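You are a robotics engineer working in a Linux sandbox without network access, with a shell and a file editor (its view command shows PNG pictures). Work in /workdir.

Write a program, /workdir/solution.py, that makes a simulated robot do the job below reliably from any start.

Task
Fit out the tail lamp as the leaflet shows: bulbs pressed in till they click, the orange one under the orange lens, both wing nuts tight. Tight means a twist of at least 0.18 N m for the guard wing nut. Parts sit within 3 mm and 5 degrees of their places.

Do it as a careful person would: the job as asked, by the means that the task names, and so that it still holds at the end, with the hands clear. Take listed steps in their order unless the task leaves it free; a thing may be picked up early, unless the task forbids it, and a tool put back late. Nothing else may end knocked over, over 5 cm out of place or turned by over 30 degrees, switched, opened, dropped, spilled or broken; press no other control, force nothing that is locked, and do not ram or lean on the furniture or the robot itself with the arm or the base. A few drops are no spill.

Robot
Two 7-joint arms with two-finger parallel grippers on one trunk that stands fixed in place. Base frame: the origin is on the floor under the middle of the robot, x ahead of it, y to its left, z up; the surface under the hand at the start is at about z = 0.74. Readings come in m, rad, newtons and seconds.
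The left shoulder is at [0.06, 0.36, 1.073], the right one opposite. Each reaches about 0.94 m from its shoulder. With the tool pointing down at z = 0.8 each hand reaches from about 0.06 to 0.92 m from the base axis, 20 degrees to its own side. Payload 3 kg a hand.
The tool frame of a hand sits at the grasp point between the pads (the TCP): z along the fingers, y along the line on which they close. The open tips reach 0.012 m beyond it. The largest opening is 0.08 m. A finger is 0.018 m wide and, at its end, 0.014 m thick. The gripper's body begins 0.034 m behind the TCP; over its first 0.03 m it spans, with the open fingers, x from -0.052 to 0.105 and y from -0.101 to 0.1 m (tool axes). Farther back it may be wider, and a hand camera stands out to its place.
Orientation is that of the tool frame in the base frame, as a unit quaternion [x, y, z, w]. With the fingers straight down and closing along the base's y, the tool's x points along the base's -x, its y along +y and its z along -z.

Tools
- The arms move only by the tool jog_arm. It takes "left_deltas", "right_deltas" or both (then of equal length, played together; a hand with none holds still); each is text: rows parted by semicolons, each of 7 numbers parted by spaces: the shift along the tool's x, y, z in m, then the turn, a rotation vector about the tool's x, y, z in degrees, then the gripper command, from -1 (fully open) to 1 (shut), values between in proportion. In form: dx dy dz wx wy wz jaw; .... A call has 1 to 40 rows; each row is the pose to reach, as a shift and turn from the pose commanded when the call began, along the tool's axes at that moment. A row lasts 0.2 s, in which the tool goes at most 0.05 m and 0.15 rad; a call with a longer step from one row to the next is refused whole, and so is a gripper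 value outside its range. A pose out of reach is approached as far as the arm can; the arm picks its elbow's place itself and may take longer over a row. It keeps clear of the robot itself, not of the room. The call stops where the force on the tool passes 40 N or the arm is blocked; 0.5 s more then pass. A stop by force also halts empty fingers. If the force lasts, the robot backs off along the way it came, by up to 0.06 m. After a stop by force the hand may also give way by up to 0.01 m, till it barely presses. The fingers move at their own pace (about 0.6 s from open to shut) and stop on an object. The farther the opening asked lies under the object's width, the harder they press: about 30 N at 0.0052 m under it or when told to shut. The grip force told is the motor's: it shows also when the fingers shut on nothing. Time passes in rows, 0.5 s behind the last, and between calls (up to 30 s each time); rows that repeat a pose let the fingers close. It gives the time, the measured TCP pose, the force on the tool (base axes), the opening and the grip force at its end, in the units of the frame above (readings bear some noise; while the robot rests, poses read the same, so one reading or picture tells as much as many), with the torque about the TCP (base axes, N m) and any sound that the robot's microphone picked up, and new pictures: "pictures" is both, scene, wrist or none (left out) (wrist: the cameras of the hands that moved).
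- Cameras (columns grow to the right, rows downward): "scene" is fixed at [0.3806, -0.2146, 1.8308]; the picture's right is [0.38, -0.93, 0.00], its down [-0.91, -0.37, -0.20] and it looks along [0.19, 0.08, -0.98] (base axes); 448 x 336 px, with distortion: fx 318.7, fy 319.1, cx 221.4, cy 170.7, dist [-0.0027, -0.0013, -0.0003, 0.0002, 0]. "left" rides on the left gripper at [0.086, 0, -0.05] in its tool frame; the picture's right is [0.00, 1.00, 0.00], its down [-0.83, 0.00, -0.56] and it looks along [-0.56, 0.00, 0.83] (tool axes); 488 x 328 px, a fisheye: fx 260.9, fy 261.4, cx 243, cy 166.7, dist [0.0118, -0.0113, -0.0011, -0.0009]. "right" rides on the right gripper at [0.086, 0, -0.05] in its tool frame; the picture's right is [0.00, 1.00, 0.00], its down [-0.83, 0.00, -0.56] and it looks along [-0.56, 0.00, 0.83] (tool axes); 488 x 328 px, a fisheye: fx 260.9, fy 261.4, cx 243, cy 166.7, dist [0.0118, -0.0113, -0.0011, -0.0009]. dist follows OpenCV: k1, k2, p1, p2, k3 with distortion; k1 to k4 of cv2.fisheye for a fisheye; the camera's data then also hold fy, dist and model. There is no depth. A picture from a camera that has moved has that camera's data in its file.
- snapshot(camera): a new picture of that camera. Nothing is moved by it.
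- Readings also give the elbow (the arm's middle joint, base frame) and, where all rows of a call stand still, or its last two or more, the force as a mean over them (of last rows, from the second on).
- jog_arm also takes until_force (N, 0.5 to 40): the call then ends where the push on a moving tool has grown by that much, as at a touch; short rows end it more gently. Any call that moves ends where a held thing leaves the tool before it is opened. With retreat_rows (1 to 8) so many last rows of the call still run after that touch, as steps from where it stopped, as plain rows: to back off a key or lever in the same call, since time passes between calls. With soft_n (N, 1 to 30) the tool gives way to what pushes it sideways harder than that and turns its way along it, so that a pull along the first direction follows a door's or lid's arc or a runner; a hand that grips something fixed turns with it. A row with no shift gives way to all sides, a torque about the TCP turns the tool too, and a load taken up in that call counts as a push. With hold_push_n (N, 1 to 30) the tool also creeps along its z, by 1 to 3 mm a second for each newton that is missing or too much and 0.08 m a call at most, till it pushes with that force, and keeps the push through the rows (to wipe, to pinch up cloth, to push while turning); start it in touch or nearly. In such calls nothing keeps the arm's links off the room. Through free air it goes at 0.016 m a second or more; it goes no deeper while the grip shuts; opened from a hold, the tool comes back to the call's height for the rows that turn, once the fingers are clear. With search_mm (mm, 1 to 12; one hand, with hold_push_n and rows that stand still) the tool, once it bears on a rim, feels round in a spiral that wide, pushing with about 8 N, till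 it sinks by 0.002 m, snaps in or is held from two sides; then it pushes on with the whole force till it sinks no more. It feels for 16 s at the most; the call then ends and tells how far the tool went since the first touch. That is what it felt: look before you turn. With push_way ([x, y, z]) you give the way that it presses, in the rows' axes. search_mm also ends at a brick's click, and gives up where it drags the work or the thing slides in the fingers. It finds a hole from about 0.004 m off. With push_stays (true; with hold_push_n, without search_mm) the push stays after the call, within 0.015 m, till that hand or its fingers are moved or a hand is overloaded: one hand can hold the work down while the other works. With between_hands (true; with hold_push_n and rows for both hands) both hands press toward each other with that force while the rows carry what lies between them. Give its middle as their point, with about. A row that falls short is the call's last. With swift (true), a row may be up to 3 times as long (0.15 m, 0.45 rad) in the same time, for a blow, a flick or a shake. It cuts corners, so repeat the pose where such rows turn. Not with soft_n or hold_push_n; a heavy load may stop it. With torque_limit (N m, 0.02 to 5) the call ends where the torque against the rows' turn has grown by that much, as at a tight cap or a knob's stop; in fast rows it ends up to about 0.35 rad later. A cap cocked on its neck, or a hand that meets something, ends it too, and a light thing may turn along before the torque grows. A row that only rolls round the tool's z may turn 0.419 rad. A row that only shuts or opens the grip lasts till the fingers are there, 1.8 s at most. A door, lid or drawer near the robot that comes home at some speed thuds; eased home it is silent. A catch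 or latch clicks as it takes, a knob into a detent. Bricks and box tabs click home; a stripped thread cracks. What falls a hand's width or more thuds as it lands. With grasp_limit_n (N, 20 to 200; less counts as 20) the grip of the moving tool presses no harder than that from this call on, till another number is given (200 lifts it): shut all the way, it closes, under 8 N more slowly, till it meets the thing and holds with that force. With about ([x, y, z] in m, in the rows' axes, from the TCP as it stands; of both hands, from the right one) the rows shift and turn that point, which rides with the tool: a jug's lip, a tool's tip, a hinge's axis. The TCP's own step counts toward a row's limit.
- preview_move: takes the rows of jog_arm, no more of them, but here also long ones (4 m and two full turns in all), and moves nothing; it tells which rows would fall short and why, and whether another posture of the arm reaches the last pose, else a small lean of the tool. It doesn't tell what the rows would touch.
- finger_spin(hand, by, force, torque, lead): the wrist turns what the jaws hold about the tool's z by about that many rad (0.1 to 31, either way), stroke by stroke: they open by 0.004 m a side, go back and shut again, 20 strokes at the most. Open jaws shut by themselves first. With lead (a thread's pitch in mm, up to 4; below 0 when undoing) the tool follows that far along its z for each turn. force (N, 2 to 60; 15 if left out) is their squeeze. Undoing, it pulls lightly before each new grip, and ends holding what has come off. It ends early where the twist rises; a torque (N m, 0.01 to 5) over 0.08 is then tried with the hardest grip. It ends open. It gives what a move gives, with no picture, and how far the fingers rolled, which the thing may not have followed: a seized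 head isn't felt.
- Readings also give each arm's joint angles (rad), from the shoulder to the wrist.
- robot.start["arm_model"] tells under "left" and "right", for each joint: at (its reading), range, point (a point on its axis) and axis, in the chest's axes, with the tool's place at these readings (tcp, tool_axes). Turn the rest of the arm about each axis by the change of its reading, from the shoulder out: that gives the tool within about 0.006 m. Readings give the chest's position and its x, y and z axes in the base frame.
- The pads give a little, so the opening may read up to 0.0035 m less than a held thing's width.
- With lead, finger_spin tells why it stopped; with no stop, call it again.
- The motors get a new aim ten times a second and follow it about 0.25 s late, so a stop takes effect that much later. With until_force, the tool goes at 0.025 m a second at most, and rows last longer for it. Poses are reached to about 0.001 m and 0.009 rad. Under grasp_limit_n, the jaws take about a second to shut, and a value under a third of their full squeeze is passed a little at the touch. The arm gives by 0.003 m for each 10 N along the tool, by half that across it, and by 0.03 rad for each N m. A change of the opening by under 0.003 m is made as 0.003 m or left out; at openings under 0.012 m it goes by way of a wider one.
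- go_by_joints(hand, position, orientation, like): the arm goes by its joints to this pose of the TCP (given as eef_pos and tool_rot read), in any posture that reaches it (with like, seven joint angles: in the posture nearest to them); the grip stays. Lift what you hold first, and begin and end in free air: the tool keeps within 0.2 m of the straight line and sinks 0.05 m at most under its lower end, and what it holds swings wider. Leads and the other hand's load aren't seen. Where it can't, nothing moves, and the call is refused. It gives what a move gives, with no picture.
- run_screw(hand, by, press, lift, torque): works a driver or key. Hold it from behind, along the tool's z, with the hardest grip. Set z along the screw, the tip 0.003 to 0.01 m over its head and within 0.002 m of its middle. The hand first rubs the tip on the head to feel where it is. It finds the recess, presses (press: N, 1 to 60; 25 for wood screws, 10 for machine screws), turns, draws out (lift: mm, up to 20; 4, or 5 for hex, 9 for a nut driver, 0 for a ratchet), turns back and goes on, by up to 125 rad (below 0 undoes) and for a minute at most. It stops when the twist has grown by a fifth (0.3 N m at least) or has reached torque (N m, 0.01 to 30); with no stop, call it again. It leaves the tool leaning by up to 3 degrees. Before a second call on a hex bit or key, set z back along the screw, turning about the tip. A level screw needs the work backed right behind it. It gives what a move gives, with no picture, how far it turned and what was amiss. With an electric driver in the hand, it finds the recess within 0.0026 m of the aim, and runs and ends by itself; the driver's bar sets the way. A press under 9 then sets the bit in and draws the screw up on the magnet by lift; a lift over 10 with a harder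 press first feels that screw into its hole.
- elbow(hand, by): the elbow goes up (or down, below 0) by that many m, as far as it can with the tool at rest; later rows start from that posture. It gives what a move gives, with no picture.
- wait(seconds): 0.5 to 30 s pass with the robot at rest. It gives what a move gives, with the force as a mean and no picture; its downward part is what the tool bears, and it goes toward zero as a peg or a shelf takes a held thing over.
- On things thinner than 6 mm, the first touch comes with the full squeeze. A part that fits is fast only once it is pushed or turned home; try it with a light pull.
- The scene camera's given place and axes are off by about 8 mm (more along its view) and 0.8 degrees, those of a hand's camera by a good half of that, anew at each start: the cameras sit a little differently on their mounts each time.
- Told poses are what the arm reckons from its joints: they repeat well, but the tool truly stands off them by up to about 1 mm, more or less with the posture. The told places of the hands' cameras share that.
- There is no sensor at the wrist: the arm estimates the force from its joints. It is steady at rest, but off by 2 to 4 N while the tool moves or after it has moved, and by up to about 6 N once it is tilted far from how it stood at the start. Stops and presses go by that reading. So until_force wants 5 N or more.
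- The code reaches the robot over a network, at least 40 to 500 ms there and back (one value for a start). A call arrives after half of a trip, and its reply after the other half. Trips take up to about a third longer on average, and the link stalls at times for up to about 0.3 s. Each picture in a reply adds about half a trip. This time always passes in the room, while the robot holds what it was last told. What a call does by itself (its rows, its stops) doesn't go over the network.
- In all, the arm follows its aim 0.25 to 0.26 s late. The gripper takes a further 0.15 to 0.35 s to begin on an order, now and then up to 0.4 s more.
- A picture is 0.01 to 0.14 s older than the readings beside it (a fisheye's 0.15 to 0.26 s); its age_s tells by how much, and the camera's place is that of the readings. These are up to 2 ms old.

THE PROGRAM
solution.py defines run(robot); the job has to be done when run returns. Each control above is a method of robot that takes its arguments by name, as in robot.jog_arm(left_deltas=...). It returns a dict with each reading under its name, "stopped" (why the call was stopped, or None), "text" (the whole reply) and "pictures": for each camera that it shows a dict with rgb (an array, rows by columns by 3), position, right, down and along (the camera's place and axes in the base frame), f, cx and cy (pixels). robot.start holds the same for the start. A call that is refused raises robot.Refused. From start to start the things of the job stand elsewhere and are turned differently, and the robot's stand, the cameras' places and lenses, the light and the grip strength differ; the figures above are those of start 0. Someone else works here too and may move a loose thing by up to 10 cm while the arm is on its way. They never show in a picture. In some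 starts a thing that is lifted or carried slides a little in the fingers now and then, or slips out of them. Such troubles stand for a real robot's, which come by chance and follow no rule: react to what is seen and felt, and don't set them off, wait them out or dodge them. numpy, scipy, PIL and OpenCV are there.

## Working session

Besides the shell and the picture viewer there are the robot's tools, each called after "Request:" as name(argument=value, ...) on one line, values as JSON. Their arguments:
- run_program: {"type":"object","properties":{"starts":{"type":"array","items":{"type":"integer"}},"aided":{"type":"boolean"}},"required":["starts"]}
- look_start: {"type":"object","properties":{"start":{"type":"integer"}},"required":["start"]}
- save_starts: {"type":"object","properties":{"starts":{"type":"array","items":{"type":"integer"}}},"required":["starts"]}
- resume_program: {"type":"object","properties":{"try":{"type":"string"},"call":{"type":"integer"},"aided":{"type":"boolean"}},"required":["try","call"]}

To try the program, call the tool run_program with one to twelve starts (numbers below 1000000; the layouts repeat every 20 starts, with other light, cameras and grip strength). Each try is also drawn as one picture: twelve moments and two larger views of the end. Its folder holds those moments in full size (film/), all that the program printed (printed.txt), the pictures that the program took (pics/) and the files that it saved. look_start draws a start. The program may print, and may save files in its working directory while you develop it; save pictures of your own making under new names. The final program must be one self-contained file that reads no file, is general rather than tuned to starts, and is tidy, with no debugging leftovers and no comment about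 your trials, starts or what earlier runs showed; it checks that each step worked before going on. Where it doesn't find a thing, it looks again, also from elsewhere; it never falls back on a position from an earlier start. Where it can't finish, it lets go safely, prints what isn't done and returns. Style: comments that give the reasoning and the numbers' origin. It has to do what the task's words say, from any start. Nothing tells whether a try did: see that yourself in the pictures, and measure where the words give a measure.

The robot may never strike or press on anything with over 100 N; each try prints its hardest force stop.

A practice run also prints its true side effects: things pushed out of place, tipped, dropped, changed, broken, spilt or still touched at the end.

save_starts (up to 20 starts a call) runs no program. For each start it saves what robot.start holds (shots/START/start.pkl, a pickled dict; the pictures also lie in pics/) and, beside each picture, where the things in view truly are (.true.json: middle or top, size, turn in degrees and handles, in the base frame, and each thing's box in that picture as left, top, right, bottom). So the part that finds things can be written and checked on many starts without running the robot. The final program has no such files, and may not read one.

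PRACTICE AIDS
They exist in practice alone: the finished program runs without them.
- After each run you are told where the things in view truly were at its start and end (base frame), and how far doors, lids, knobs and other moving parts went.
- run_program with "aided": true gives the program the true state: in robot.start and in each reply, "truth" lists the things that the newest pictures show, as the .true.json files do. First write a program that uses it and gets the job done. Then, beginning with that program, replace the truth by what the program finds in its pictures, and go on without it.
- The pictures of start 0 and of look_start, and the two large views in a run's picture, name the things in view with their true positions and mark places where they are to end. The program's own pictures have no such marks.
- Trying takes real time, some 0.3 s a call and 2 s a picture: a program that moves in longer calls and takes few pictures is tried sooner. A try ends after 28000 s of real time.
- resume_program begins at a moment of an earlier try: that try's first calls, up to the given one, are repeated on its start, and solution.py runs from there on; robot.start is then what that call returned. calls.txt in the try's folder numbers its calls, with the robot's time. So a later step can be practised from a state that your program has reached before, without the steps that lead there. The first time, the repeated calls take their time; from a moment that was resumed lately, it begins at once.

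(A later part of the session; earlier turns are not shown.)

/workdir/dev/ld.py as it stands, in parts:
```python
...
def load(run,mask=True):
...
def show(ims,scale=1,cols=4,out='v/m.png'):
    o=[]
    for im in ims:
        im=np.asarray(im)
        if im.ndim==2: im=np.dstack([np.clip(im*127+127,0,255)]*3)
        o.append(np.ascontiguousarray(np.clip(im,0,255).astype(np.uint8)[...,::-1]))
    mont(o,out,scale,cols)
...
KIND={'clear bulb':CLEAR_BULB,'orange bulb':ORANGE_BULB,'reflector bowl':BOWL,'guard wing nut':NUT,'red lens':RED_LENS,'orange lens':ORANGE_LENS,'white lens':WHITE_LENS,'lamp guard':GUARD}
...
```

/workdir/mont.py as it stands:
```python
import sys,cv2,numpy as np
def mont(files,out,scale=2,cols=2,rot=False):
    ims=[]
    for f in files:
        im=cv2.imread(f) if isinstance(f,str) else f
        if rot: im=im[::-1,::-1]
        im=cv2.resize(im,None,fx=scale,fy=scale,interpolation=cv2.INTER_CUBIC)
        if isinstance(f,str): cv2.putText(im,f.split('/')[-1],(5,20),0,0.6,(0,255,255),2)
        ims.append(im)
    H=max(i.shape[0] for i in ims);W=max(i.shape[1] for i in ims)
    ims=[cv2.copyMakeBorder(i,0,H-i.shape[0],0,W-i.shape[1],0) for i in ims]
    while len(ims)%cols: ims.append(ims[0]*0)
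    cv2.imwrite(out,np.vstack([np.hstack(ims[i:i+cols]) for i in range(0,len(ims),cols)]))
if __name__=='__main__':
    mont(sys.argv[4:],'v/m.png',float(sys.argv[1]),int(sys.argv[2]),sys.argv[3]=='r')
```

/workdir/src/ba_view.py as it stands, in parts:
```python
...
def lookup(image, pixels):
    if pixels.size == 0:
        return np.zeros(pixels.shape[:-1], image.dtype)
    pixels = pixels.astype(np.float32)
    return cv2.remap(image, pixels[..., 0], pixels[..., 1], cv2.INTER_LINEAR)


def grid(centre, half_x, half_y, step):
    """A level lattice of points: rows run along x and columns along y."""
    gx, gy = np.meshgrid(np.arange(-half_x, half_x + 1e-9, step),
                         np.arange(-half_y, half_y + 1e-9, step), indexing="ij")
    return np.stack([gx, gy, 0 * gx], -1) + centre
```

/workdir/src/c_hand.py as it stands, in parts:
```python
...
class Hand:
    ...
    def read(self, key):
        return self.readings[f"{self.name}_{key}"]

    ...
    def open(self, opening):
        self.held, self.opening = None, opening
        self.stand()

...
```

View /workdir/v/m.png

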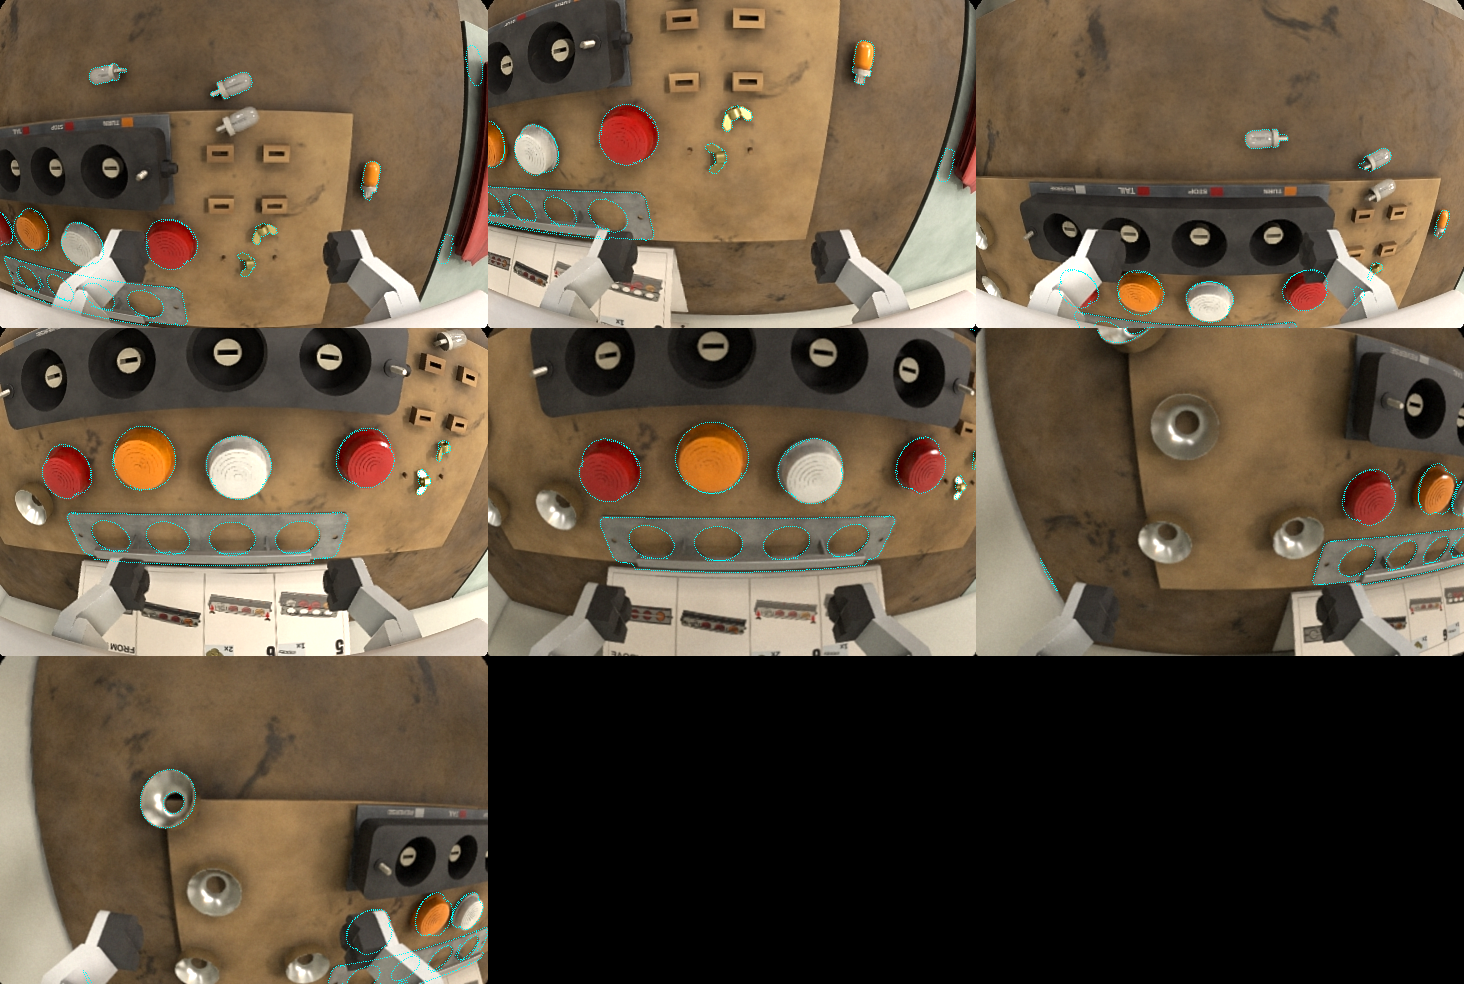

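```bash
cd /workdir && cat truth.py; cat > t7.py <<'EOF'
exec(open('dev/ld.py').read())
import json
ims=[]
for s in range(20):
    st=pickle.load(open(f'shots/{s}/start.pkl','rb')); p=st['pictures']['scene']
    P=grid(np.array([0.6,0,0.74]),0.45,0.8,0.005)
    q=(P-p['position'])@np.column_stack([p['right'],p['down'],p['along']])
    uv=q[...,:2]/q[...,2:]*p['f']+[p['cx'],p['cy']]
    im=lookup(p['rgb'],uv)[::-1,::-1].copy()
    for y in (-0.55,0.55): im[:,int((0.8-y)/0.005)]=(0,255,255)
    ims.append(im)
show(ims,1,4)
ys=[]
for s in range(20):
    T=[]
    for f in glob.glob(f'shots/{s}/**/*.true.json',recursive=True):
        d=json.load(open(f)); T+= d if isinstance(d,list) else d.get('things',[])
    c=np.array([t['centre'] for t in T if t['name'] in KIND]); print(s,c.min(0),c.max(0),sorted(set(t['name'] for t in T if t['name'] not in KIND)))
EOF
python3 t7.py
```

```text
import json,pickle,glob
def things(s):
    out=[]
    for c in ['scene','left','right']:
        d=json.load(open(f'shots/{s}/pics/000_{c}.true.json'))
        for t in d['things']:
            if not any(t['name']==o['name'] and t['centre']==o['centre'] for o in out): out.append(t)
    return sorted(out,key=lambda t:t['name'])
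if __name__=='__main__':
    for s in range(20):
        st=pickle.load(open(f'shots/{s}/start.pkl','rb'))
        print('==',s,st['left_eef_pos'],st['right_eef_pos'],st['chest position'])
        for t in things(s):
            print('  ',t['name'][:14].ljust(14),*t['centre'],'yaw',t['yaw'],'tilt',t['tilt'],t['foot_top_z'], {k:v for k,v in t.items() if k not in('name','centre','yaw','tilt','foot_top_z','box','size')} or '', t['size'] if 'hous' in t['name'] else '')
0 [ 0.496 -0.421  0.75 ] [0.82  0.402 0.771] ['tail lamp housing']
1 [ 0.491 -0.485  0.75 ] [0.82  0.259 0.771] ['tail lamp housing']
2 [ 0.441 -0.388  0.75 ] [0.77  0.41  0.771] ['tail lamp housing']
3 [ 0.449 -0.362  0.75 ] [0.77  0.355 0.771] ['tail lamp housing']
4 [ 0.445 -0.466  0.75 ] [0.77  0.31  0.771] ['tail lamp housing']
5 [ 0.573 -0.411  0.75 ] [0.895 0.45  0.771] ['tail lamp housing']
6 [ 0.493 -0.342  0.75 ] [0.82  0.385 0.771] ['tail lamp housing']
7 [ 0.449 -0.362  0.75 ] [0.822 0.387 0.771] ['tail lamp housing']
8 [ 0.5   -0.365  0.75 ] [0.82  0.389 0.771] ['tail lamp housing']
9 [ 0.493 -0.44   0.75 ] [0.82  0.328 0.771] ['tail lamp housing']
10 [ 0.493 -0.404  0.75 ] [0.829 0.348 0.771] ['tail lamp housing']
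11 [ 0.504 -0.419  0.75 ] [0.82  0.358 0.771] ['tail lamp housing']
12 [ 0.561 -0.485  0.75 ] [0.872 0.315 0.771] ['tail lamp housing']
13 [ 0.499 -0.359  0.75 ] [0.882 0.407 0.771] ['tail lamp housing']
14 [ 0.468 -0.403  0.75 ] [0.77  0.362 0.771] ['tail lamp housing']
15 [ 0.453 -0.406  0.75 ] [0.777 0.355 0.771] ['tail lamp housing']
16 [ 0.458 -0.421  0.749] [0.785 0.379 0.771] ['tail lamp housing']
17 [ 0.536 -0.435  0.75 ] [0.87  0.37  0.771] ['tail lamp housing']
18 [ 0.46  -0.413  0.75 ] [0.775 0.332 0.771] ['tail lamp housing']
19 [ 0.453 -0.495  0.75 ] [0.77  0.263 0.771] ['tail lamp housing']
```

View /workdir/v/m.png

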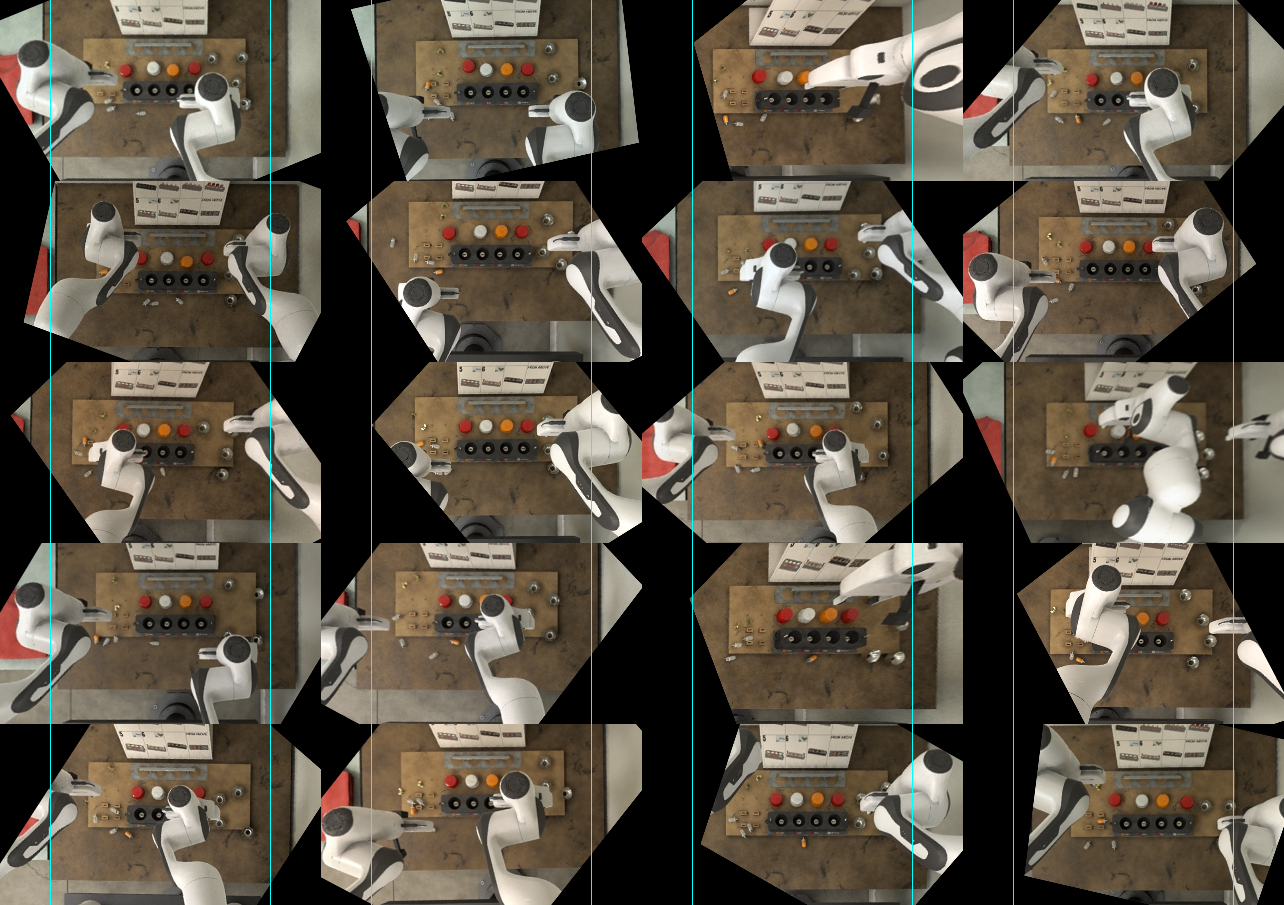

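```bash
cd /workdir && python3 mont.py 1.5 2 n shots/2/pics/000_scene.png shots/11/pics/000_scene.png shots/14/pics/000_scene.png shots/17/pics/000_scene.png; cat shots/2/pics/000_scene.json | head -40 | tr -d '\n '
```

```text
{"position":[0.3419,0.7332,1.4808],"right":[-0.9615,-0.275,0.0],"down":[-0.19,0.6642,-0.723],"along":[0.1988,-0.6952,-0.6908],"f":386.3,"cx":221.4,"cy":170.7,"fy":386.8,"dist":[-0.0027,-0.0013,-0.0003,0.0002,0],"model":"radial","age_s":0.028}
```

View /workdir/v/m.png

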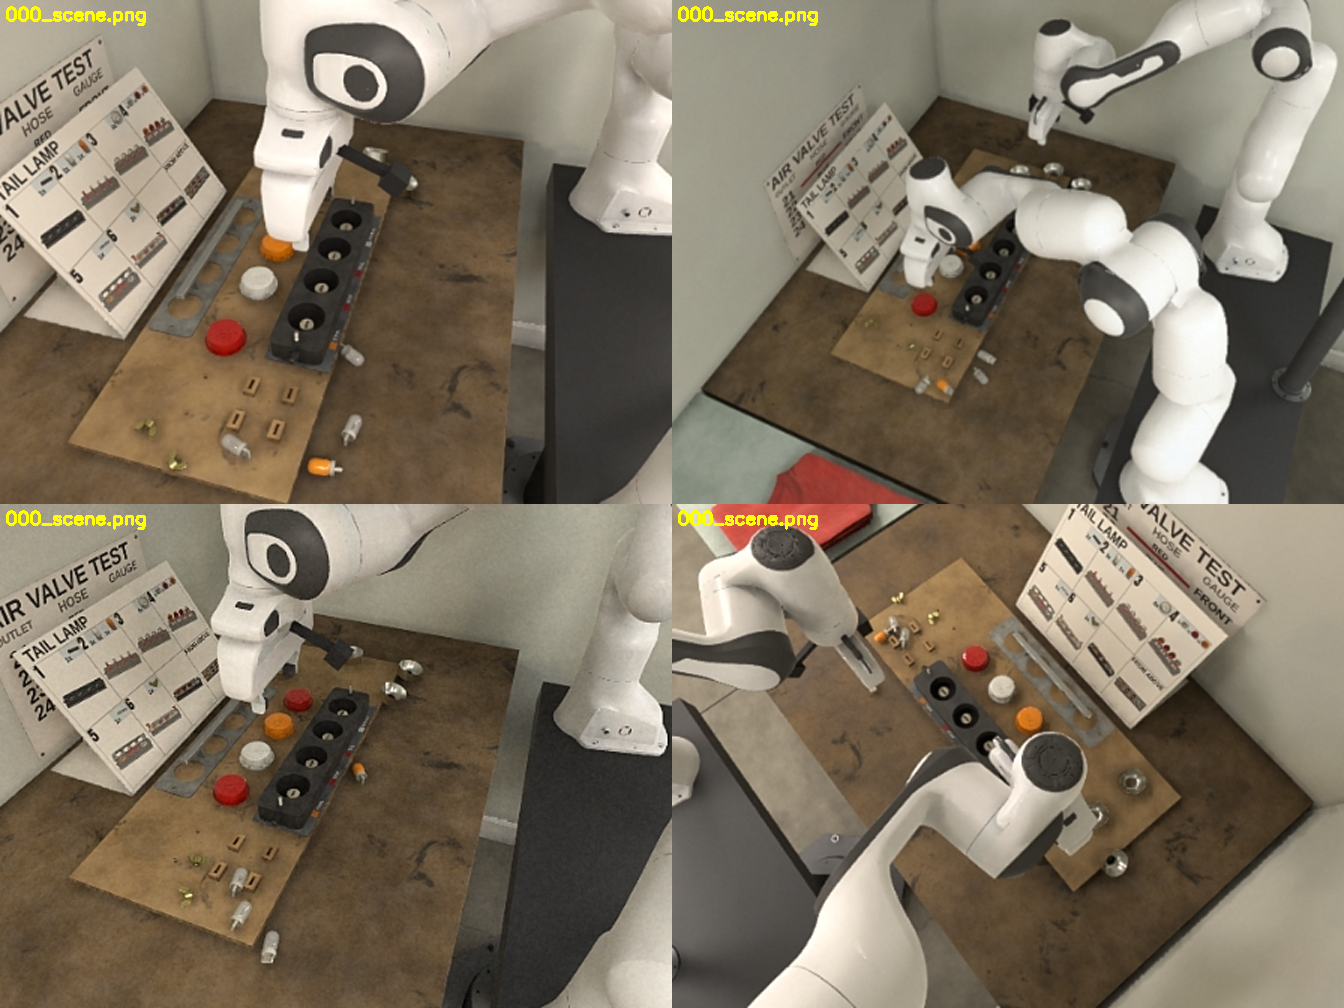

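```bash
cd /workdir && for r in 009 010 011 012 013 014 015 016; do echo "=== $r"; awk '/^def run/{f=1} f' runs/${r}_start0/solution.py | head -70; done | cut -c1-220 | tail -230
```

```text
=== 009
def run(robot):
    b=Bot(robot); L,R=b.L,b.Rt
    H=np.array([0.6033,-0.0296,0.790])
    G=ry(-28)@rz(90)@DOWN; g=np.array([0.82,-0.0296,0.787])-G[:,2]*0.004
    R.move(g-G[:,2]*0.07,G,w=0.03); b.snap('right'); R.move(g-G[:,2]*0.02,G); R.move(g,G,step=0.01,until_force=10); b.snap('right')
    R.grip(0,grasp_limit_n=60); b.snap('right'); b.tell('lamp guard')
    R.move(g+[-0.03,0,0.09],G,step=0.02); R.state(); b.snap('right'); b.tell('lamp guard')
    p=g+[H[0]-0.82,0,0.04]
    R.move(p+Z*0.05,G); R.move(p+Z*0.03,G); R.settle(p+Z*0.03,G); b.snap('right'); b.tell('lamp guard')
    L.move(*view([0.6,0.14,0.81],0.17,DOWN),hold=2); b.snap('left')
    R.move(p-Z*0.002,G,step=0.003,until_force=8); R.state(); print(R.err(p,G)); b.snap('left'); b.tell('lamp guard')
    R.grip(0.03); R.move(R.p-G[:,2]*0.06); b.snap('left'); b.tell('lamp guard')
    R.move([0.5,-0.3,1.0],DOWN)
    # nut A
    c=np.array([0.686,0.269,0.759]); u=np.array([0.92,0.39,0]); G=frame(-u,-Z); g=c+u*0.0025; g[2]=0.752+0.013
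    L.move(g+Z*0.12,G,w=0.042); L.move(g+Z*0.04,G); L.settle(g+Z*0.04,G); b.snap('left'); L.move(g,G,step=0.008,until_force=8); L.state(); b.snap('left')
    L.grip(0,grasp_limit_n=20); L.move(g+Z*0.1,G); b.snap('left'); b.tell('nut')
    S=np.array([0.45,0.27,0.740]); L.move(S+Z*0.1,DOWN); L.move(S+Z*0.025,DOWN); L.move(S+Z*0.013,DOWN,step=0.003,until_force=6); L.state(); L.grip(0.04); b.snap('left'); b.tell('nut')
    k=S+Z*0.007    # contact point
    T1=ry(48)@DOWN; off=np.array([0.0055,0,0.006])
    L.move(S+Z*0.02,DOWN); L.move(k-T1@off+Z*0.004,T1); L.move(k-T1@off,T1,step=0.002,until_force=6); L.state(); b.snap('left'); b.tell('nut')
    L.grip(0); L.move(L.p+Z*0.03); b.snap('left'); b.tell('nut')
    T2=ry(-32)@DOWN; k2=S+Z*0.013
    L.move(k2-T2@off+Z*0.02,T2); b.snap('left'); b.tell('nut')
    L.move(k2-T2@off,T2,step=0.002,until_force=6); L.state(); b.snap('left'); b.tell('nut')
    L.grip(0.045); b.snap('left'); b.tell('nut')
    L.move(L.p+Z*0.04); L.move(S+Z*0.06,DOWN,hold=2); b.snap('left'); b.tell('nut')
    L.move(S+Z*0.06,rz(-90)@DOWN,hold=2); b.snap('left')
=== 010
def run(robot):
    b=Bot(robot); L,R=b.L,b.Rt
    H=np.array([0.6033,-0.0296,0.790])
    R.jaw=jaw(0); L.jaw=-1
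    def look():
        b.snap('left'); b.tell('lamp guard'); b.tell('lens')
    G=ry(-28)@rz(90)@DOWN; g=np.array([0.82,-0.0296,0.787])-G[:,2]*0.004
    p=g+[H[0]-0.82,0,0.04]
    R.state(); L.state(); look()
    for dz in (0.026,0.023,0.021,0.019,0.017):
        R.move(p+Z*dz,G,step=0.002,hold=3); R.state(dz); print(R.err(p,G),R.get('mean force')); 
    look()
    r=R.jog(';'.join([f'0 0 0 0 0 0 {R.jaw}']*3),hold_push_n=8,search_mm=3,push_way=list(R.R.T@(-Z))); print(r['text'][-600:]); print(R.err(p,G)); look()
    r=R.jog(';'.join([f'0 0 0 0 0 0 {R.jaw}']*3),hold_push_n=8,search_mm=3,push_way=list(R.R.T@(-Z))); print(r['text'][-600:]); print(R.err(p,G)); look()
    R.grip(0.03); R.move(R.p-G[:,2]*0.06); look()
    R.move([0.5,-0.3,1.0],DOWN); b.snap('scene'); b.tell('')
=== 011
def run(robot):
    b=Bot(robot); L,R=b.L,b.Rt
    H=np.array([0.6033,-0.0296,0.790])
    R.jaw=jaw(0.03); L.jaw=-1
    def look():
        b.snap('left'); print(b.last['time']); b.tell('lamp guard'); b.tell('red lens'); b.tell('bowl')
    G=ry(-28)@rz(90)@DOWN; g=np.array([0.82,-0.0296,0.787])-G[:,2]*0.004
    p=g+[H[0]-0.82,0,0.04]
    R.state(); L.state(); look()
    b.last=robot.wait(seconds=1); look()
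    b.last=robot.wait(seconds=5); look()
    L.move(*view([0.6,0.14,0.81],0.2,rz(-50)@DOWN),hold=2); look()
    R.grip(0,grasp_limit_n=60); look()
    b.last=robot.wait(seconds=2); look()
    R.move(g+[-0.03,0,0.09],G,step=0.02); look()
    R.move(p+Z*0.05,G); R.move(p+Z*0.03,G); R.settle(p+Z*0.03,G); look()
    for dz in (0.026,0.023,0.021,0.019,0.017,0.014,0.011,0.008,0.005,0.002,0,-0.002):
        R.move(p+Z*dz,G,step=0.002,hold=3); print(dz,R.err(p,G),R.get('mean force'),R.get('wrist_torque'))
        if R.get('mean force')[2]>5: break
    look()
=== 012
def run(robot):
    b=Bot(robot); L,R=b.L,b.Rt
    H=np.array([0.6033,-0.0296,0.790])
    R.jaw=jaw(0); L.jaw=-1
    def look():
        b.snap('left'); b.tell('lamp guard'); print('   lenses',[(t['centre'],t['tilt']) for t in b.truth if 'lens' in t['name']])
    G=ry(-28)@rz(90)@DOWN; V=rz(90)@DOWN
    S=np.array([H[0]+0.115,H[1]-0.05,0.787]); g=S-G[:,2]*0.004
    R.move(g+Z*0.05,G); R.move(g+Z*0.008,G); R.move(g-Z*0.002,G,step=0.003,until_force=8); R.grip(0.034); R.move(R.p-G[:,2]*0.04); look()
    g=S+Z*0.004
    R.move(g+Z*0.04,V); R.settle(g+Z*0.04,V); R.move(g,V,step=0.01,until_force=10); R.grip(0,grasp_limit_n=60); R.move(g+Z*0.08,V,step=0.02); look()
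    p=np.array([H[0],H[1],g[2]+0.04])
    R.move(p+Z*0.04,V)
    for dx,dy,dyaw in ((0,0,0),(1,0,0),(0,1,0),(0,0,0.4),(-1.5,-1,0),(1,-1,-0.5)):
        print('==== offset',dx,dy,dyaw)
        q=p+[dx/1000,dy/1000,0]; Vq=rz(dyaw)@V
        R.move(q+Z*0.036,Vq,step=0.005);R.move(q+Z*0.024,Vq,step=0.005); R.settle(q+Z*0.024,Vq); look()
        R.move(q-Z*0.003,Vq,step=0.002,until_force=8); print(R.err(p,V),R.get('contact_force'))
        for k in range(3):
            if R.p[2]-p[2]<0.004: break
            r=R.jog(';'.join([f'0 0 0 0 0 0 {R.jaw}']*3),hold_push_n=6,search_mm=3); print(b.last['time'],R.err(p,V),R.get('contact_force'),R.get('wrist_torque'))
        look()
        R.move([*R.p[:2],p[2]+0.03],V,step=0.003)
=== 013
def run(robot):
    b=Bot(robot); L,R=b.L,b.Rt
    H=np.array([0.6033,-0.0296,0.790])
    R.jaw=jaw(0); L.jaw=-1
    def nut(p):
        b.snap('left'); t=min([t for t in b.truth if 'nut' in t['name']],key=lambda t:np.linalg.norm(np.array(t['centre'])-p)); print('   NUT',t['centre'],t['yaw'],t['tilt']); return t
    R.grip(0.03); R.move(R.p+Z*0.05); R.move([0.5,-0.3,1.0],DOWN); b.snap('left'); b.tell('lamp guard')
    L.move(L.p+Z*0.03)
    for c,hd,S,t1,t2 in (([0.686,0.269,0.759],23,[0.44,0.28,0.740],12,52),([0.732,0.249,0.759],-82,[0.44,0.20,0.740],0,52)):
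        c=np.array(c); S=np.array(S); u=rz(hd)[:,0]; a=np.radians(t1)
        G=frame(u*np.cos(a)-Z*np.sin(a),-Z*np.cos(a)-u*np.sin(a))
        k=c+u*0.003                 # wing tips
        xo=-0.003
        zo=(0.012*np.cos(a)+0.009*np.sin(a)+0.001-0.007-xo*np.sin(a))/np.cos(a)
        off=np.array([xo,0,zo]); g=k-G@off; print('off',off,g)
        L.move(g+Z*0.14,G,w=0.042); L.move(g+Z*0.03,G); L.settle(g+Z*0.03,G); L.move(g,G,step=0.005,until_force=8); L.state()
        L.grip(0,grasp_limit_n=20); L.move(g+Z*0.12,G); nut(L.p)
        a=np.radians(t2); v=np.array([1.,0,0]); T=frame(v*np.cos(a)+Z*np.sin(a),v*np.sin(a)-Z*np.cos(a))
        tot=np.radians(t1+t2); low=0.0125*np.sin(tot)+0.007*np.cos(tot)
        p=S+Z*low-T@off; print('place',p,'block',(p+T@[-0.052,0,-0.045])[2],'pad',(p+T@[-0.009,0,0.012])[2])
        L.move(p+Z*0.12,T); print(L.err(p+Z*0.12,T),L.get('joint angles')); L.move(p+Z*0.015,T); L.settle(p+Z*0.015,T); L.move(p+Z*0.001,T,step=0.002,until_force=6); L.state(); nut(L.p)
        L.grip(0.04); nut(L.p); L.move(L.p-T[:,2]*0.03+Z*0.01); nut(L.p); L.move(L.p+Z*0.1)
    L.move([0.45,0.24,0.85],DOWN); b.snap('left'); b.tell('nut')
=== 014
def run(robot):
    b=Bot(robot); L,R=b.L,b.Rt
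    H=np.array([0.6033,-0.0296,0.790])
    R.jaw=-1; L.jaw=jaw(0.04)
    def nut(p):
        b.snap('left'); t=min([t for t in b.truth if 'nut' in t['name']],key=lambda t:np.linalg.norm(np.array(t['centre'])-p)); print('   NUT',t['centre'],t['yaw'],t['tilt']); return t
    G=rz(109-180)@DOWN; g=np.array([0.432,0.2,0.7625])
    L.move(g+Z*0.05,G,w=0.016); L.move(g+Z*0.022,G); L.settle(g+Z*0.022,G); nut(g); L.move(g,G,step=0.004,until_force=8); L.state(); nut(g)
    L.grip(0,grasp_limit_n=30); nut(g); L.move(g+Z*0.12,G); nut(L.p)
    s=np.array([H[0],H[1]+0.177,0.812+0.0225]); G=rz(90)@DOWN
    L.move(s+Z*0.05,G); L.move(s+Z*0.006,G); L.settle(s+Z*0.006,G); nut(L.p)
    R.move(*view(s-Z*0.02+[0,-0.0,0],0.22,rz(70)@DOWN@ry(20)),hold=2) if False else None
    L.move(s-Z*0.006,G,step=0.002,until_force=6); L.state(); print(L.err(s,G)); nut(L.p)
    r=L.jog(';'.join([f'0 0 0 0 0 0 {L.jaw}']*3),hold_push_n=6,search_mm=2.5); print(r['text'][-400:]); print(L.err(s,G)); nut(L.p)
    for k in range(3):
        r=L.jog(';'.join(f'0 0 0 0 0 {15*(i+1)} {L.jaw}' for i in range(6)),hold_push_n=5,torque_limit=0.15); L.state(); print(L.err(s,G)); nut(L.p)
    L.grip(0.01); nut(L.p); L.move(L.p+Z*0.03); nut(L.p)
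=== 015
def run(robot):
    import time
    b=Bot(robot); L,R=b.L,b.Rt
    H=np.array([0.6033,-0.0296,0.790])
    R.jaw=-1; L.jaw=jaw(0.01)
    def nut(p):
        b.snap('left'); t=min([t for t in b.truth if 'nut' in t['name']],key=lambda t:np.linalg.norm(np.array(t['centre'])-p)); print('   NUT',t['centre'],t['yaw'],t['tilt']); return t
    s=np.array([0.6031,0.1471,0.8265]); phi=81.
    def G(a): return rz(a)@DOWN
    L.move(s+Z*0.013,G(phi-180)); L.move(s+Z*0.013,G(phi-90)); L.move(s+Z*0.013,G(phi),w=0.009)
    def log(t): print(t,round(b.last['time'],1),L.get('eef_pos'),round(L.split(L.p,L.R)[1],1),'F',L.get('contact_force'),'Tz',L.get('wrist_torque')[2],'w',L.get('gripper_width'),L.get('finger_force'),b.last.get('heard'))
    for k in range(18):
        z=s-Z*min(0.0005*k,0.007)
        L.move(z,G(phi),step=0.004,until_force=10); log(('in',k))
        tight=False
        for a in (100,198):
            L.move(z-Z*0.0005*a/180,G(phi-a),astep=0.16,torque_limit=0.3); log(a)
            if b.last['stopped'] or L.get('finger_force')>5: tight=True; break
        if tight: nut(L.p); break
        L.move(z,G(phi-180),astep=0.14)
        L.jog(L.rows([(z+Z*0.007,G(phi-180)),(z+Z*0.012,G(phi-180))]+[(z+Z*0.012,G(phi-180+22*i)) for i in range(1,9)]+[(z+Z*0.012,G(phi))]))
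        if k%3==0: nut(L.p)
    y=L.split(L.p,L.R)[1]; p=L.p
    for i in range(16):
        L.move(p,G(y-3*(i+1)),hold=2); log(i)
        if i%2: nut(L.p)
=== 016
def run(robot):
    b=Bot(robot); L,R=b.L,b.Rt
    R.jaw=-1; L.jaw=jaw(0.009)
    def nut(p):
        b.snap('left'); t=min([t for t in b.truth if 'nut' in t['name']],key=lambda t:np.linalg.norm(np.array(t['centre'])-p)); print('   NUT',t['centre'],t['yaw'],t['tilt']); return t
    s=np.array([0.6031,0.1471,0.826]); phi=83.
    def G(a): return rz(a)@DOWN
    def log(t): print(t,round(b.last['time'],1),L.get('eef_pos'),round(L.split(L.p,L.R)[1],1),'F',L.get('contact_force'),'Tz',L.get('wrist_torque')[2],'w',L.get('gripper_width'),L.get('finger_force'),b.last.get('heard'))
    for k in range(18):
        z=s-Z*min(0.0005*k,0.0065)
        L.move(z,G(phi-180),astep=0.17)
        L.jog(L.rows([(z+Z*0.007,G(phi-180)),(z+Z*0.012,G(phi-180))]+[(z+Z*0.012,G(phi-180+22*i)) for i in range(1,9)]+[(z+Z*0.012,G(phi))]))
        if k%3==0: nut(L.p)
        L.move(z,G(phi),step=0.004,until_force=10); log(('in',k))
        tight=False
        for a in (108,198) if k<9 else (48,78,108,138,168,198):
            L.move(z-Z*0.0005*a/180,G(phi-a),astep=0.14); log(a)
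            if b.last['stopped'] or L.get('finger_force')>4: tight=True; break
        if tight: nut(L.p); break
    y=L.split(L.p,L.R)[1]; p=L.p
    for i in range(16):
        L.move(p,G(y-3*(i+1)),hold=2); log(i)
        if i%2: nut(L.p)
```

```bash
cd /workdir && cat dev/base1.py | cut -c1-200; cut -c1-200 runs/015_start0/printed.txt | tail -40; cut -c1-200 runs/016_start0/printed.txt | tail -30
```

```text
import numpy as np, cv2, pickle, os
from scipy.spatial.transform import Rotation as Rot
DOWN=np.diag([-1.,1.,-1.]); Z=np.array([0,0,1.])
def rz(d): return Rot.from_euler('z',d,degrees=True).as_matrix()
def ry(d): return Rot.from_euler('y',d,degrees=True).as_matrix()
def rx(d): return Rot.from_euler('x',d,degrees=True).as_matrix()
def frame(x,z):
    x=np.array(x,float);z=np.array(z,float); return np.column_stack([x,np.cross(z,x),z])
def jaw(w): return float(np.clip(1-w/0.04,-1,1))
class Arm:
    def __init__(s,bot,h): s.b=bot; s.h=h; s.jaw=-1; s.side=1 if h=='left' else -1
    def get(s,k): return s.b.last[s.h+'_'+k]
    @property
    def p(s): return np.array(s.get('eef_pos'))
    @property
    def R(s): return Rot.from_quat(s.get('tool_rot')).as_matrix()
    def split(s,p,R):
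        ax=np.cross(-Z,R[:,2]); n=np.linalg.norm(ax); sw=ax/max(n,1e-9)*np.arctan2(n,-R[2,2])
        M=Rot.from_rotvec(-sw).as_matrix()@R@DOWN.T; yaw=np.degrees(np.arctan2(M[1,0],M[0,0]))
        mid=np.degrees(np.arctan2(p[1]-0.36*s.side,p[0]-0.06))-45*s.side
        return sw,(yaw-mid+180)%360-180+mid
    def rows(s,poses,jaws=None):
        p0,R0=s.p,s.R
        return ';'.join(' '.join(f'{v:.5f}' for v in [*(R0.T@(p-p0)),*Rot.from_matrix(R0.T@R).as_rotvec(degrees=True),s.jaw]) for p,R in poses)
    def jog(s,rows,**kw):
        s.b.last=s.b.r.jog_arm(**{s.h+'_deltas':rows},**kw)
        if s.b.last['stopped']: print(s.h,'stopped:',s.b.last['stopped'])
        s.note(); return s.b.last
    def note(s):
        for l in s.b.last['text'].split('\n'):
            k=l.split(':')[0]
            if k not in s.b.last and 'joints allow' not in l and l.strip(): print('   NOTE',l)
    def move(s,p,R=None,w=None,step=0.04,astep=0.13,hold=0,**kw):
        if w is not None: s.jaw=jaw(w)
        p=np.array(p,float); R=s.R if R is None else R
        while True:
            p0=s.p; (s0,y0),(s1,y1)=s.split(p0,s.R),s.split(p,R)
            n=int(max(1,np.ceil(np.linalg.norm(p-p0)/step),np.ceil((np.linalg.norm(s1-s0)+np.radians(abs(y1-y0)))/astep)))
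            m=min(n,40-hold,int(170/max(abs(y1-y0)+np.degrees(np.linalg.norm(s1-s0)),1e-6)*n))
            fr=[(i+1)/n for i in range(m)]; fr+=[fr[-1]]*hold
            s.jog(s.rows([(p0+(p-p0)*f,Rot.from_rotvec(s0+(s1-s0)*f).as_matrix()@rz(y0+(y1-y0)*f)@DOWN) for f in fr]),**kw)
            if m==n or s.b.last['stopped']: return s.b.last
    def err(s,p,R): return np.round(1000*(s.p-p),1),np.round(Rot.from_matrix(s.R@R.T).as_rotvec(degrees=True),2)
    def settle(s,p,R,tol=0.0003):
        for i in range(5):
            e=np.array(p)-s.p; w=Rot.from_matrix(R@s.R.T).as_rotvec()
            if np.linalg.norm(e)<tol and np.linalg.norm(w)<0.005: break
            s.jog(s.rows([(s.p+0.6*e,Rot.from_rotvec(0.6*w).as_matrix()@s.R)]*2))
        print('   settle',i,*s.err(p,R))
    def grip(s,w,**kw):
        s.jaw=jaw(w); s.jog(f'0 0 0 0 0 0 {s.jaw}',**kw); print(s.h,'grip',s.get('gripper_width'),s.get('finger_force'),s.get('contact_force'))
    def state(s,t=''): print(t,s.h,s.get('eef_pos'),'F',s.get('contact_force'),'T',s.get('wrist_torque'),'w',s.get('gripper_width'),s.get('finger_force'),'j7',s.get('joint angles')[6])
class Bot:
    def __init__(s,robot):
        s.r=robot; s.last=robot.start; s.n=0; s.L=Arm(s,'left'); s.Rt=Arm(s,'right')
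    def snap(s,c,name=None):
        r=s.r.snapshot(camera=c); pic=r['pictures'][c]
        pickle.dump(dict(pic=pic,last={k:v for k,v in s.last.items() if k!='pictures'},truth=r.get('truth')),open(f'{name or s.n}.pkl','wb')); s.n+=1
        s.truth=r.get('truth')
        return pic
    def tell(s,key):
        for t in s.truth or []:
            if key in t['name']: print('   TRUE',t['name'],t['centre'],t['yaw'],t['tilt'])
CAMP=np.array([0.086,0,-0.05]); CAMA=np.array([-0.5625,0,0.8268])
def view(target,dist,R):
    return np.array(target)-R@(CAMP+CAMA*dist),R
('in', 0) 626.8 [0.6032, 0.1471, 0.8264] 80.8 F [1.0, 2.2, 0.7] Tz 0.15 w 0.0096 0.0 None
100 630.3 [0.6032, 0.1474, 0.8266] -18.8 F [0.6, 0.7, 0.6] Tz -0.03 w 0.0084 0.1 None
left stopped: stopped in row 6 (left hand): the torque grew by the amount asked; the commanded pose is now the measured one
198 632.8 [0.603, 0.1467, 0.8261] -66.5 F [1.2, 0.4, -1.0] Tz 0.13 w 0.0088 0.2 None
   NUT [0.603, 0.147, 0.812] -51.0 0
0 634.3 [0.603, 0.1465, 0.8267] -69.8 F [1.3, 0.2, -0.6] Tz 0.09 w 0.0088 0.9 None
1 635.6 [0.6028, 0.1462, 0.8258] -72.2 F [2.1, 0.0, 0.1] Tz 0.1 w 0.0088 1.4 None
   NUT [0.603, 0.147, 0.812] -55.0 0
2 637.0 [0.6025, 0.147, 0.8256] -75.5 F [1.8, -0.4, -1.1] Tz 0.05 w 0.0088 1.0 None
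3 638.2 [0.6028, 0.1464, 0.8262] -78.6 F [-0.4, 0.2, -1.4] Tz 0.04 w 0.0092 1.3 None
   NUT [0.603, 0.147, 0.812] -61.0 0
4 639.7 [0.603, 0.1465, 0.8262] -81.7 F [-0.6, 0.4, -0.3] Tz 0.03 w 0.0092 1.4 None
5 641.0 [0.6033, 0.1467, 0.8263] -84.2 F [-0.7, 0.2, -0.6] Tz 0.0 w 0.0088 1.4 None
   NUT [0.603, 0.147, 0.812] -69.0 0
6 642.5 [0.6034, 0.1476, 0.8265] -87.8 F [0.2, 0.6, -0.1] Tz -0.05 w 0.0088 0.5 None
7 643.8 [0.6028, 0.1463, 0.8262] -90.3 F [0.3, 1.0, -0.7] Tz -0.01 w 0.0088 0.2 None
   NUT [0.603, 0.147, 0.812] -74.0 0
8 645.2 [0.603, 0.1464, 0.8256] -93.4 F [0.7, 1.3, -1.3] Tz 0.08 w 0.0088 1.2 None
9 646.5 [0.6029, 0.1471, 0.8256] -96.6 F [-1.9, -0.1, -0.1] Tz -0.02 w 0.0088 1.1 None
   NUT [0.603, 0.147, 0.812] -79.0 0
10 647.9 [0.6028, 0.1463, 0.8266] -99.3 F [-1.0, 1.9, -0.5] Tz -0.1 w 0.0088 1.0 None
11 649.1 [0.6033, 0.147, 0.8261] -102.7 F [-2.7, 2.0, 0.1] Tz -0.07 w 0.0088 1.1 None
   NUT [0.603, 0.147, 0.812] -86.0 0
12 650.6 [0.603, 0.147, 0.8262] -105.4 F [-0.9, 1.5, -0.6] Tz 0.03 w 0.0088 2.0 None
13 651.8 [0.6031, 0.1463, 0.8261] -108.6 F [-1.9, 2.3, -0.4] Tz 0.1 w 0.0092 1.2 None
   NUT [0.603, 0.147, 0.812] -91.0 0
14 653.2 [0.6031, 0.1467, 0.8263] -111.3 F [-1.1, 1.2, -0.2] Tz 0.01 w 0.0088 0.3 None
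15 654.5 [0.6031, 0.1467, 0.8264] -114.4 F [-0.3, 0.1, -0.5] Tz 0.07 w 0.0088 0.9 None
   NUT [0.603, 0.147, 0.812] -97.0 0
138 790.4 [0.6031, 0.147, 0.8209] -54.7 F [0.6, 1.3, -1.3] Tz 0.07 w 0.0092 0.1 None
168 792.5 [0.6029, 0.147, 0.8205] -85.4 F [1.5, 1.5, 0.4] Tz -0.04 w 0.0124 0.1 None
198 794.9 [0.6031, 0.1473, 0.8201] -114.9 F [0.2, 1.4, -1.2] Tz 0.01 w 0.0096 0.1 None
('in', 11) 800.2 [0.6027, 0.1461, 0.8201] 82.8 F [1.1, 1.2, -0.1] Tz 0.14 w 0.0096 0.0 None
48 803.3 [0.6034, 0.1476, 0.8204] 35.7 F [0.3, -0.4, -0.5] Tz 0.37 w 0.012 16.2 None
   NUT [0.603, 0.147, 0.807] 63.0 0
0 804.8 [0.6035, 0.1477, 0.8206] 32.9 F [0.3, -0.4, 0.0] Tz 0.5 w 0.012 18.9 None
1 806.0 [0.6036, 0.1478, 0.8206] 29.8 F [0.2, -0.3, -0.1] Tz 0.52 w 0.012 18.7 None
   NUT [0.603, 0.147, 0.807] 58.0 0
2 807.5 [0.6036, 0.1478, 0.8207] 26.9 F [2.9, 0.3, -0.4] Tz 0.47 w 0.0124 19.5 None
3 809.3 [0.6036, 0.1478, 0.8208] 23.5 F [3.2, 0.9, -0.7] Tz 0.46 w 0.0128 18.1 None
   NUT [0.603, 0.147, 0.807] 53.0 0
4 810.8 [0.6037, 0.1477, 0.8208] 21.0 F [3.9, 2.2, -0.6] Tz 0.45 w 0.0128 18.9 None
5 812.6 [0.6035, 0.1476, 0.8208] 18.1 F [3.6, 2.1, -0.1] Tz 0.65 w 0.0124 29.6 None
   NUT [0.603, 0.147, 0.807] 47.0 0
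6 814.0 [0.6035, 0.1474, 0.8208] 14.5 F [3.2, 2.4, 1.8] Tz 0.5 w 0.0132 19.6 None
7 815.9 [0.6032, 0.1471, 0.8207] 12.0 F [3.1, 2.4, 2.8] Tz 0.61 w 0.0124 30.1 None
   NUT [0.603, 0.147, 0.807] 42.0 0
8 817.8 [0.6029, 0.1469, 0.8205] 8.4 F [2.5, -0.7, 2.1] Tz 0.68 w 0.0128 30.0 None
9 819.0 [0.603, 0.1469, 0.8205] 5.5 F [2.5, -0.6, 1.5] Tz 0.37 w 0.0136 19.9 None
   NUT [0.603, 0.147, 0.807] 37.0 0
10 821.0 [0.6033, 0.1471, 0.8205] 3.2 F [0.8, -3.6, 3.8] Tz 0.65 w 0.0128 29.2 None
11 822.7 [0.6037, 0.1474, 0.8206] -0.2 F [-0.1, -3.3, 4.2] Tz 0.74 w 0.0144 30.3 None
   NUT [0.603, 0.147, 0.807] 34.0 0
12 824.2 [0.6039, 0.1476, 0.8206] -2.3 F [2.0, -3.3, 3.1] Tz 1.04 w 0.0152 29.1 None
13 825.4 [0.604, 0.1478, 0.8205] -6.0 F [5.8, -4.0, 2.3] Tz 1.56 w 0.0168 29.8 None
   NUT [0.603, 0.147, 0.807] 34.0 0
14 826.9 [0.6044, 0.148, 0.8206] -8.6 F [8.0, -4.4, 2.6] Tz 1.68 w 0.0184 30.0 None
15 828.6 [0.6034, 0.1498, 0.82] -15.1 F [7.1, 1.7, 2.7] Tz 0.25 w 0.0152 18.1 None
   NUT [0.596, 0.147, 0.807] 35.0 0
```

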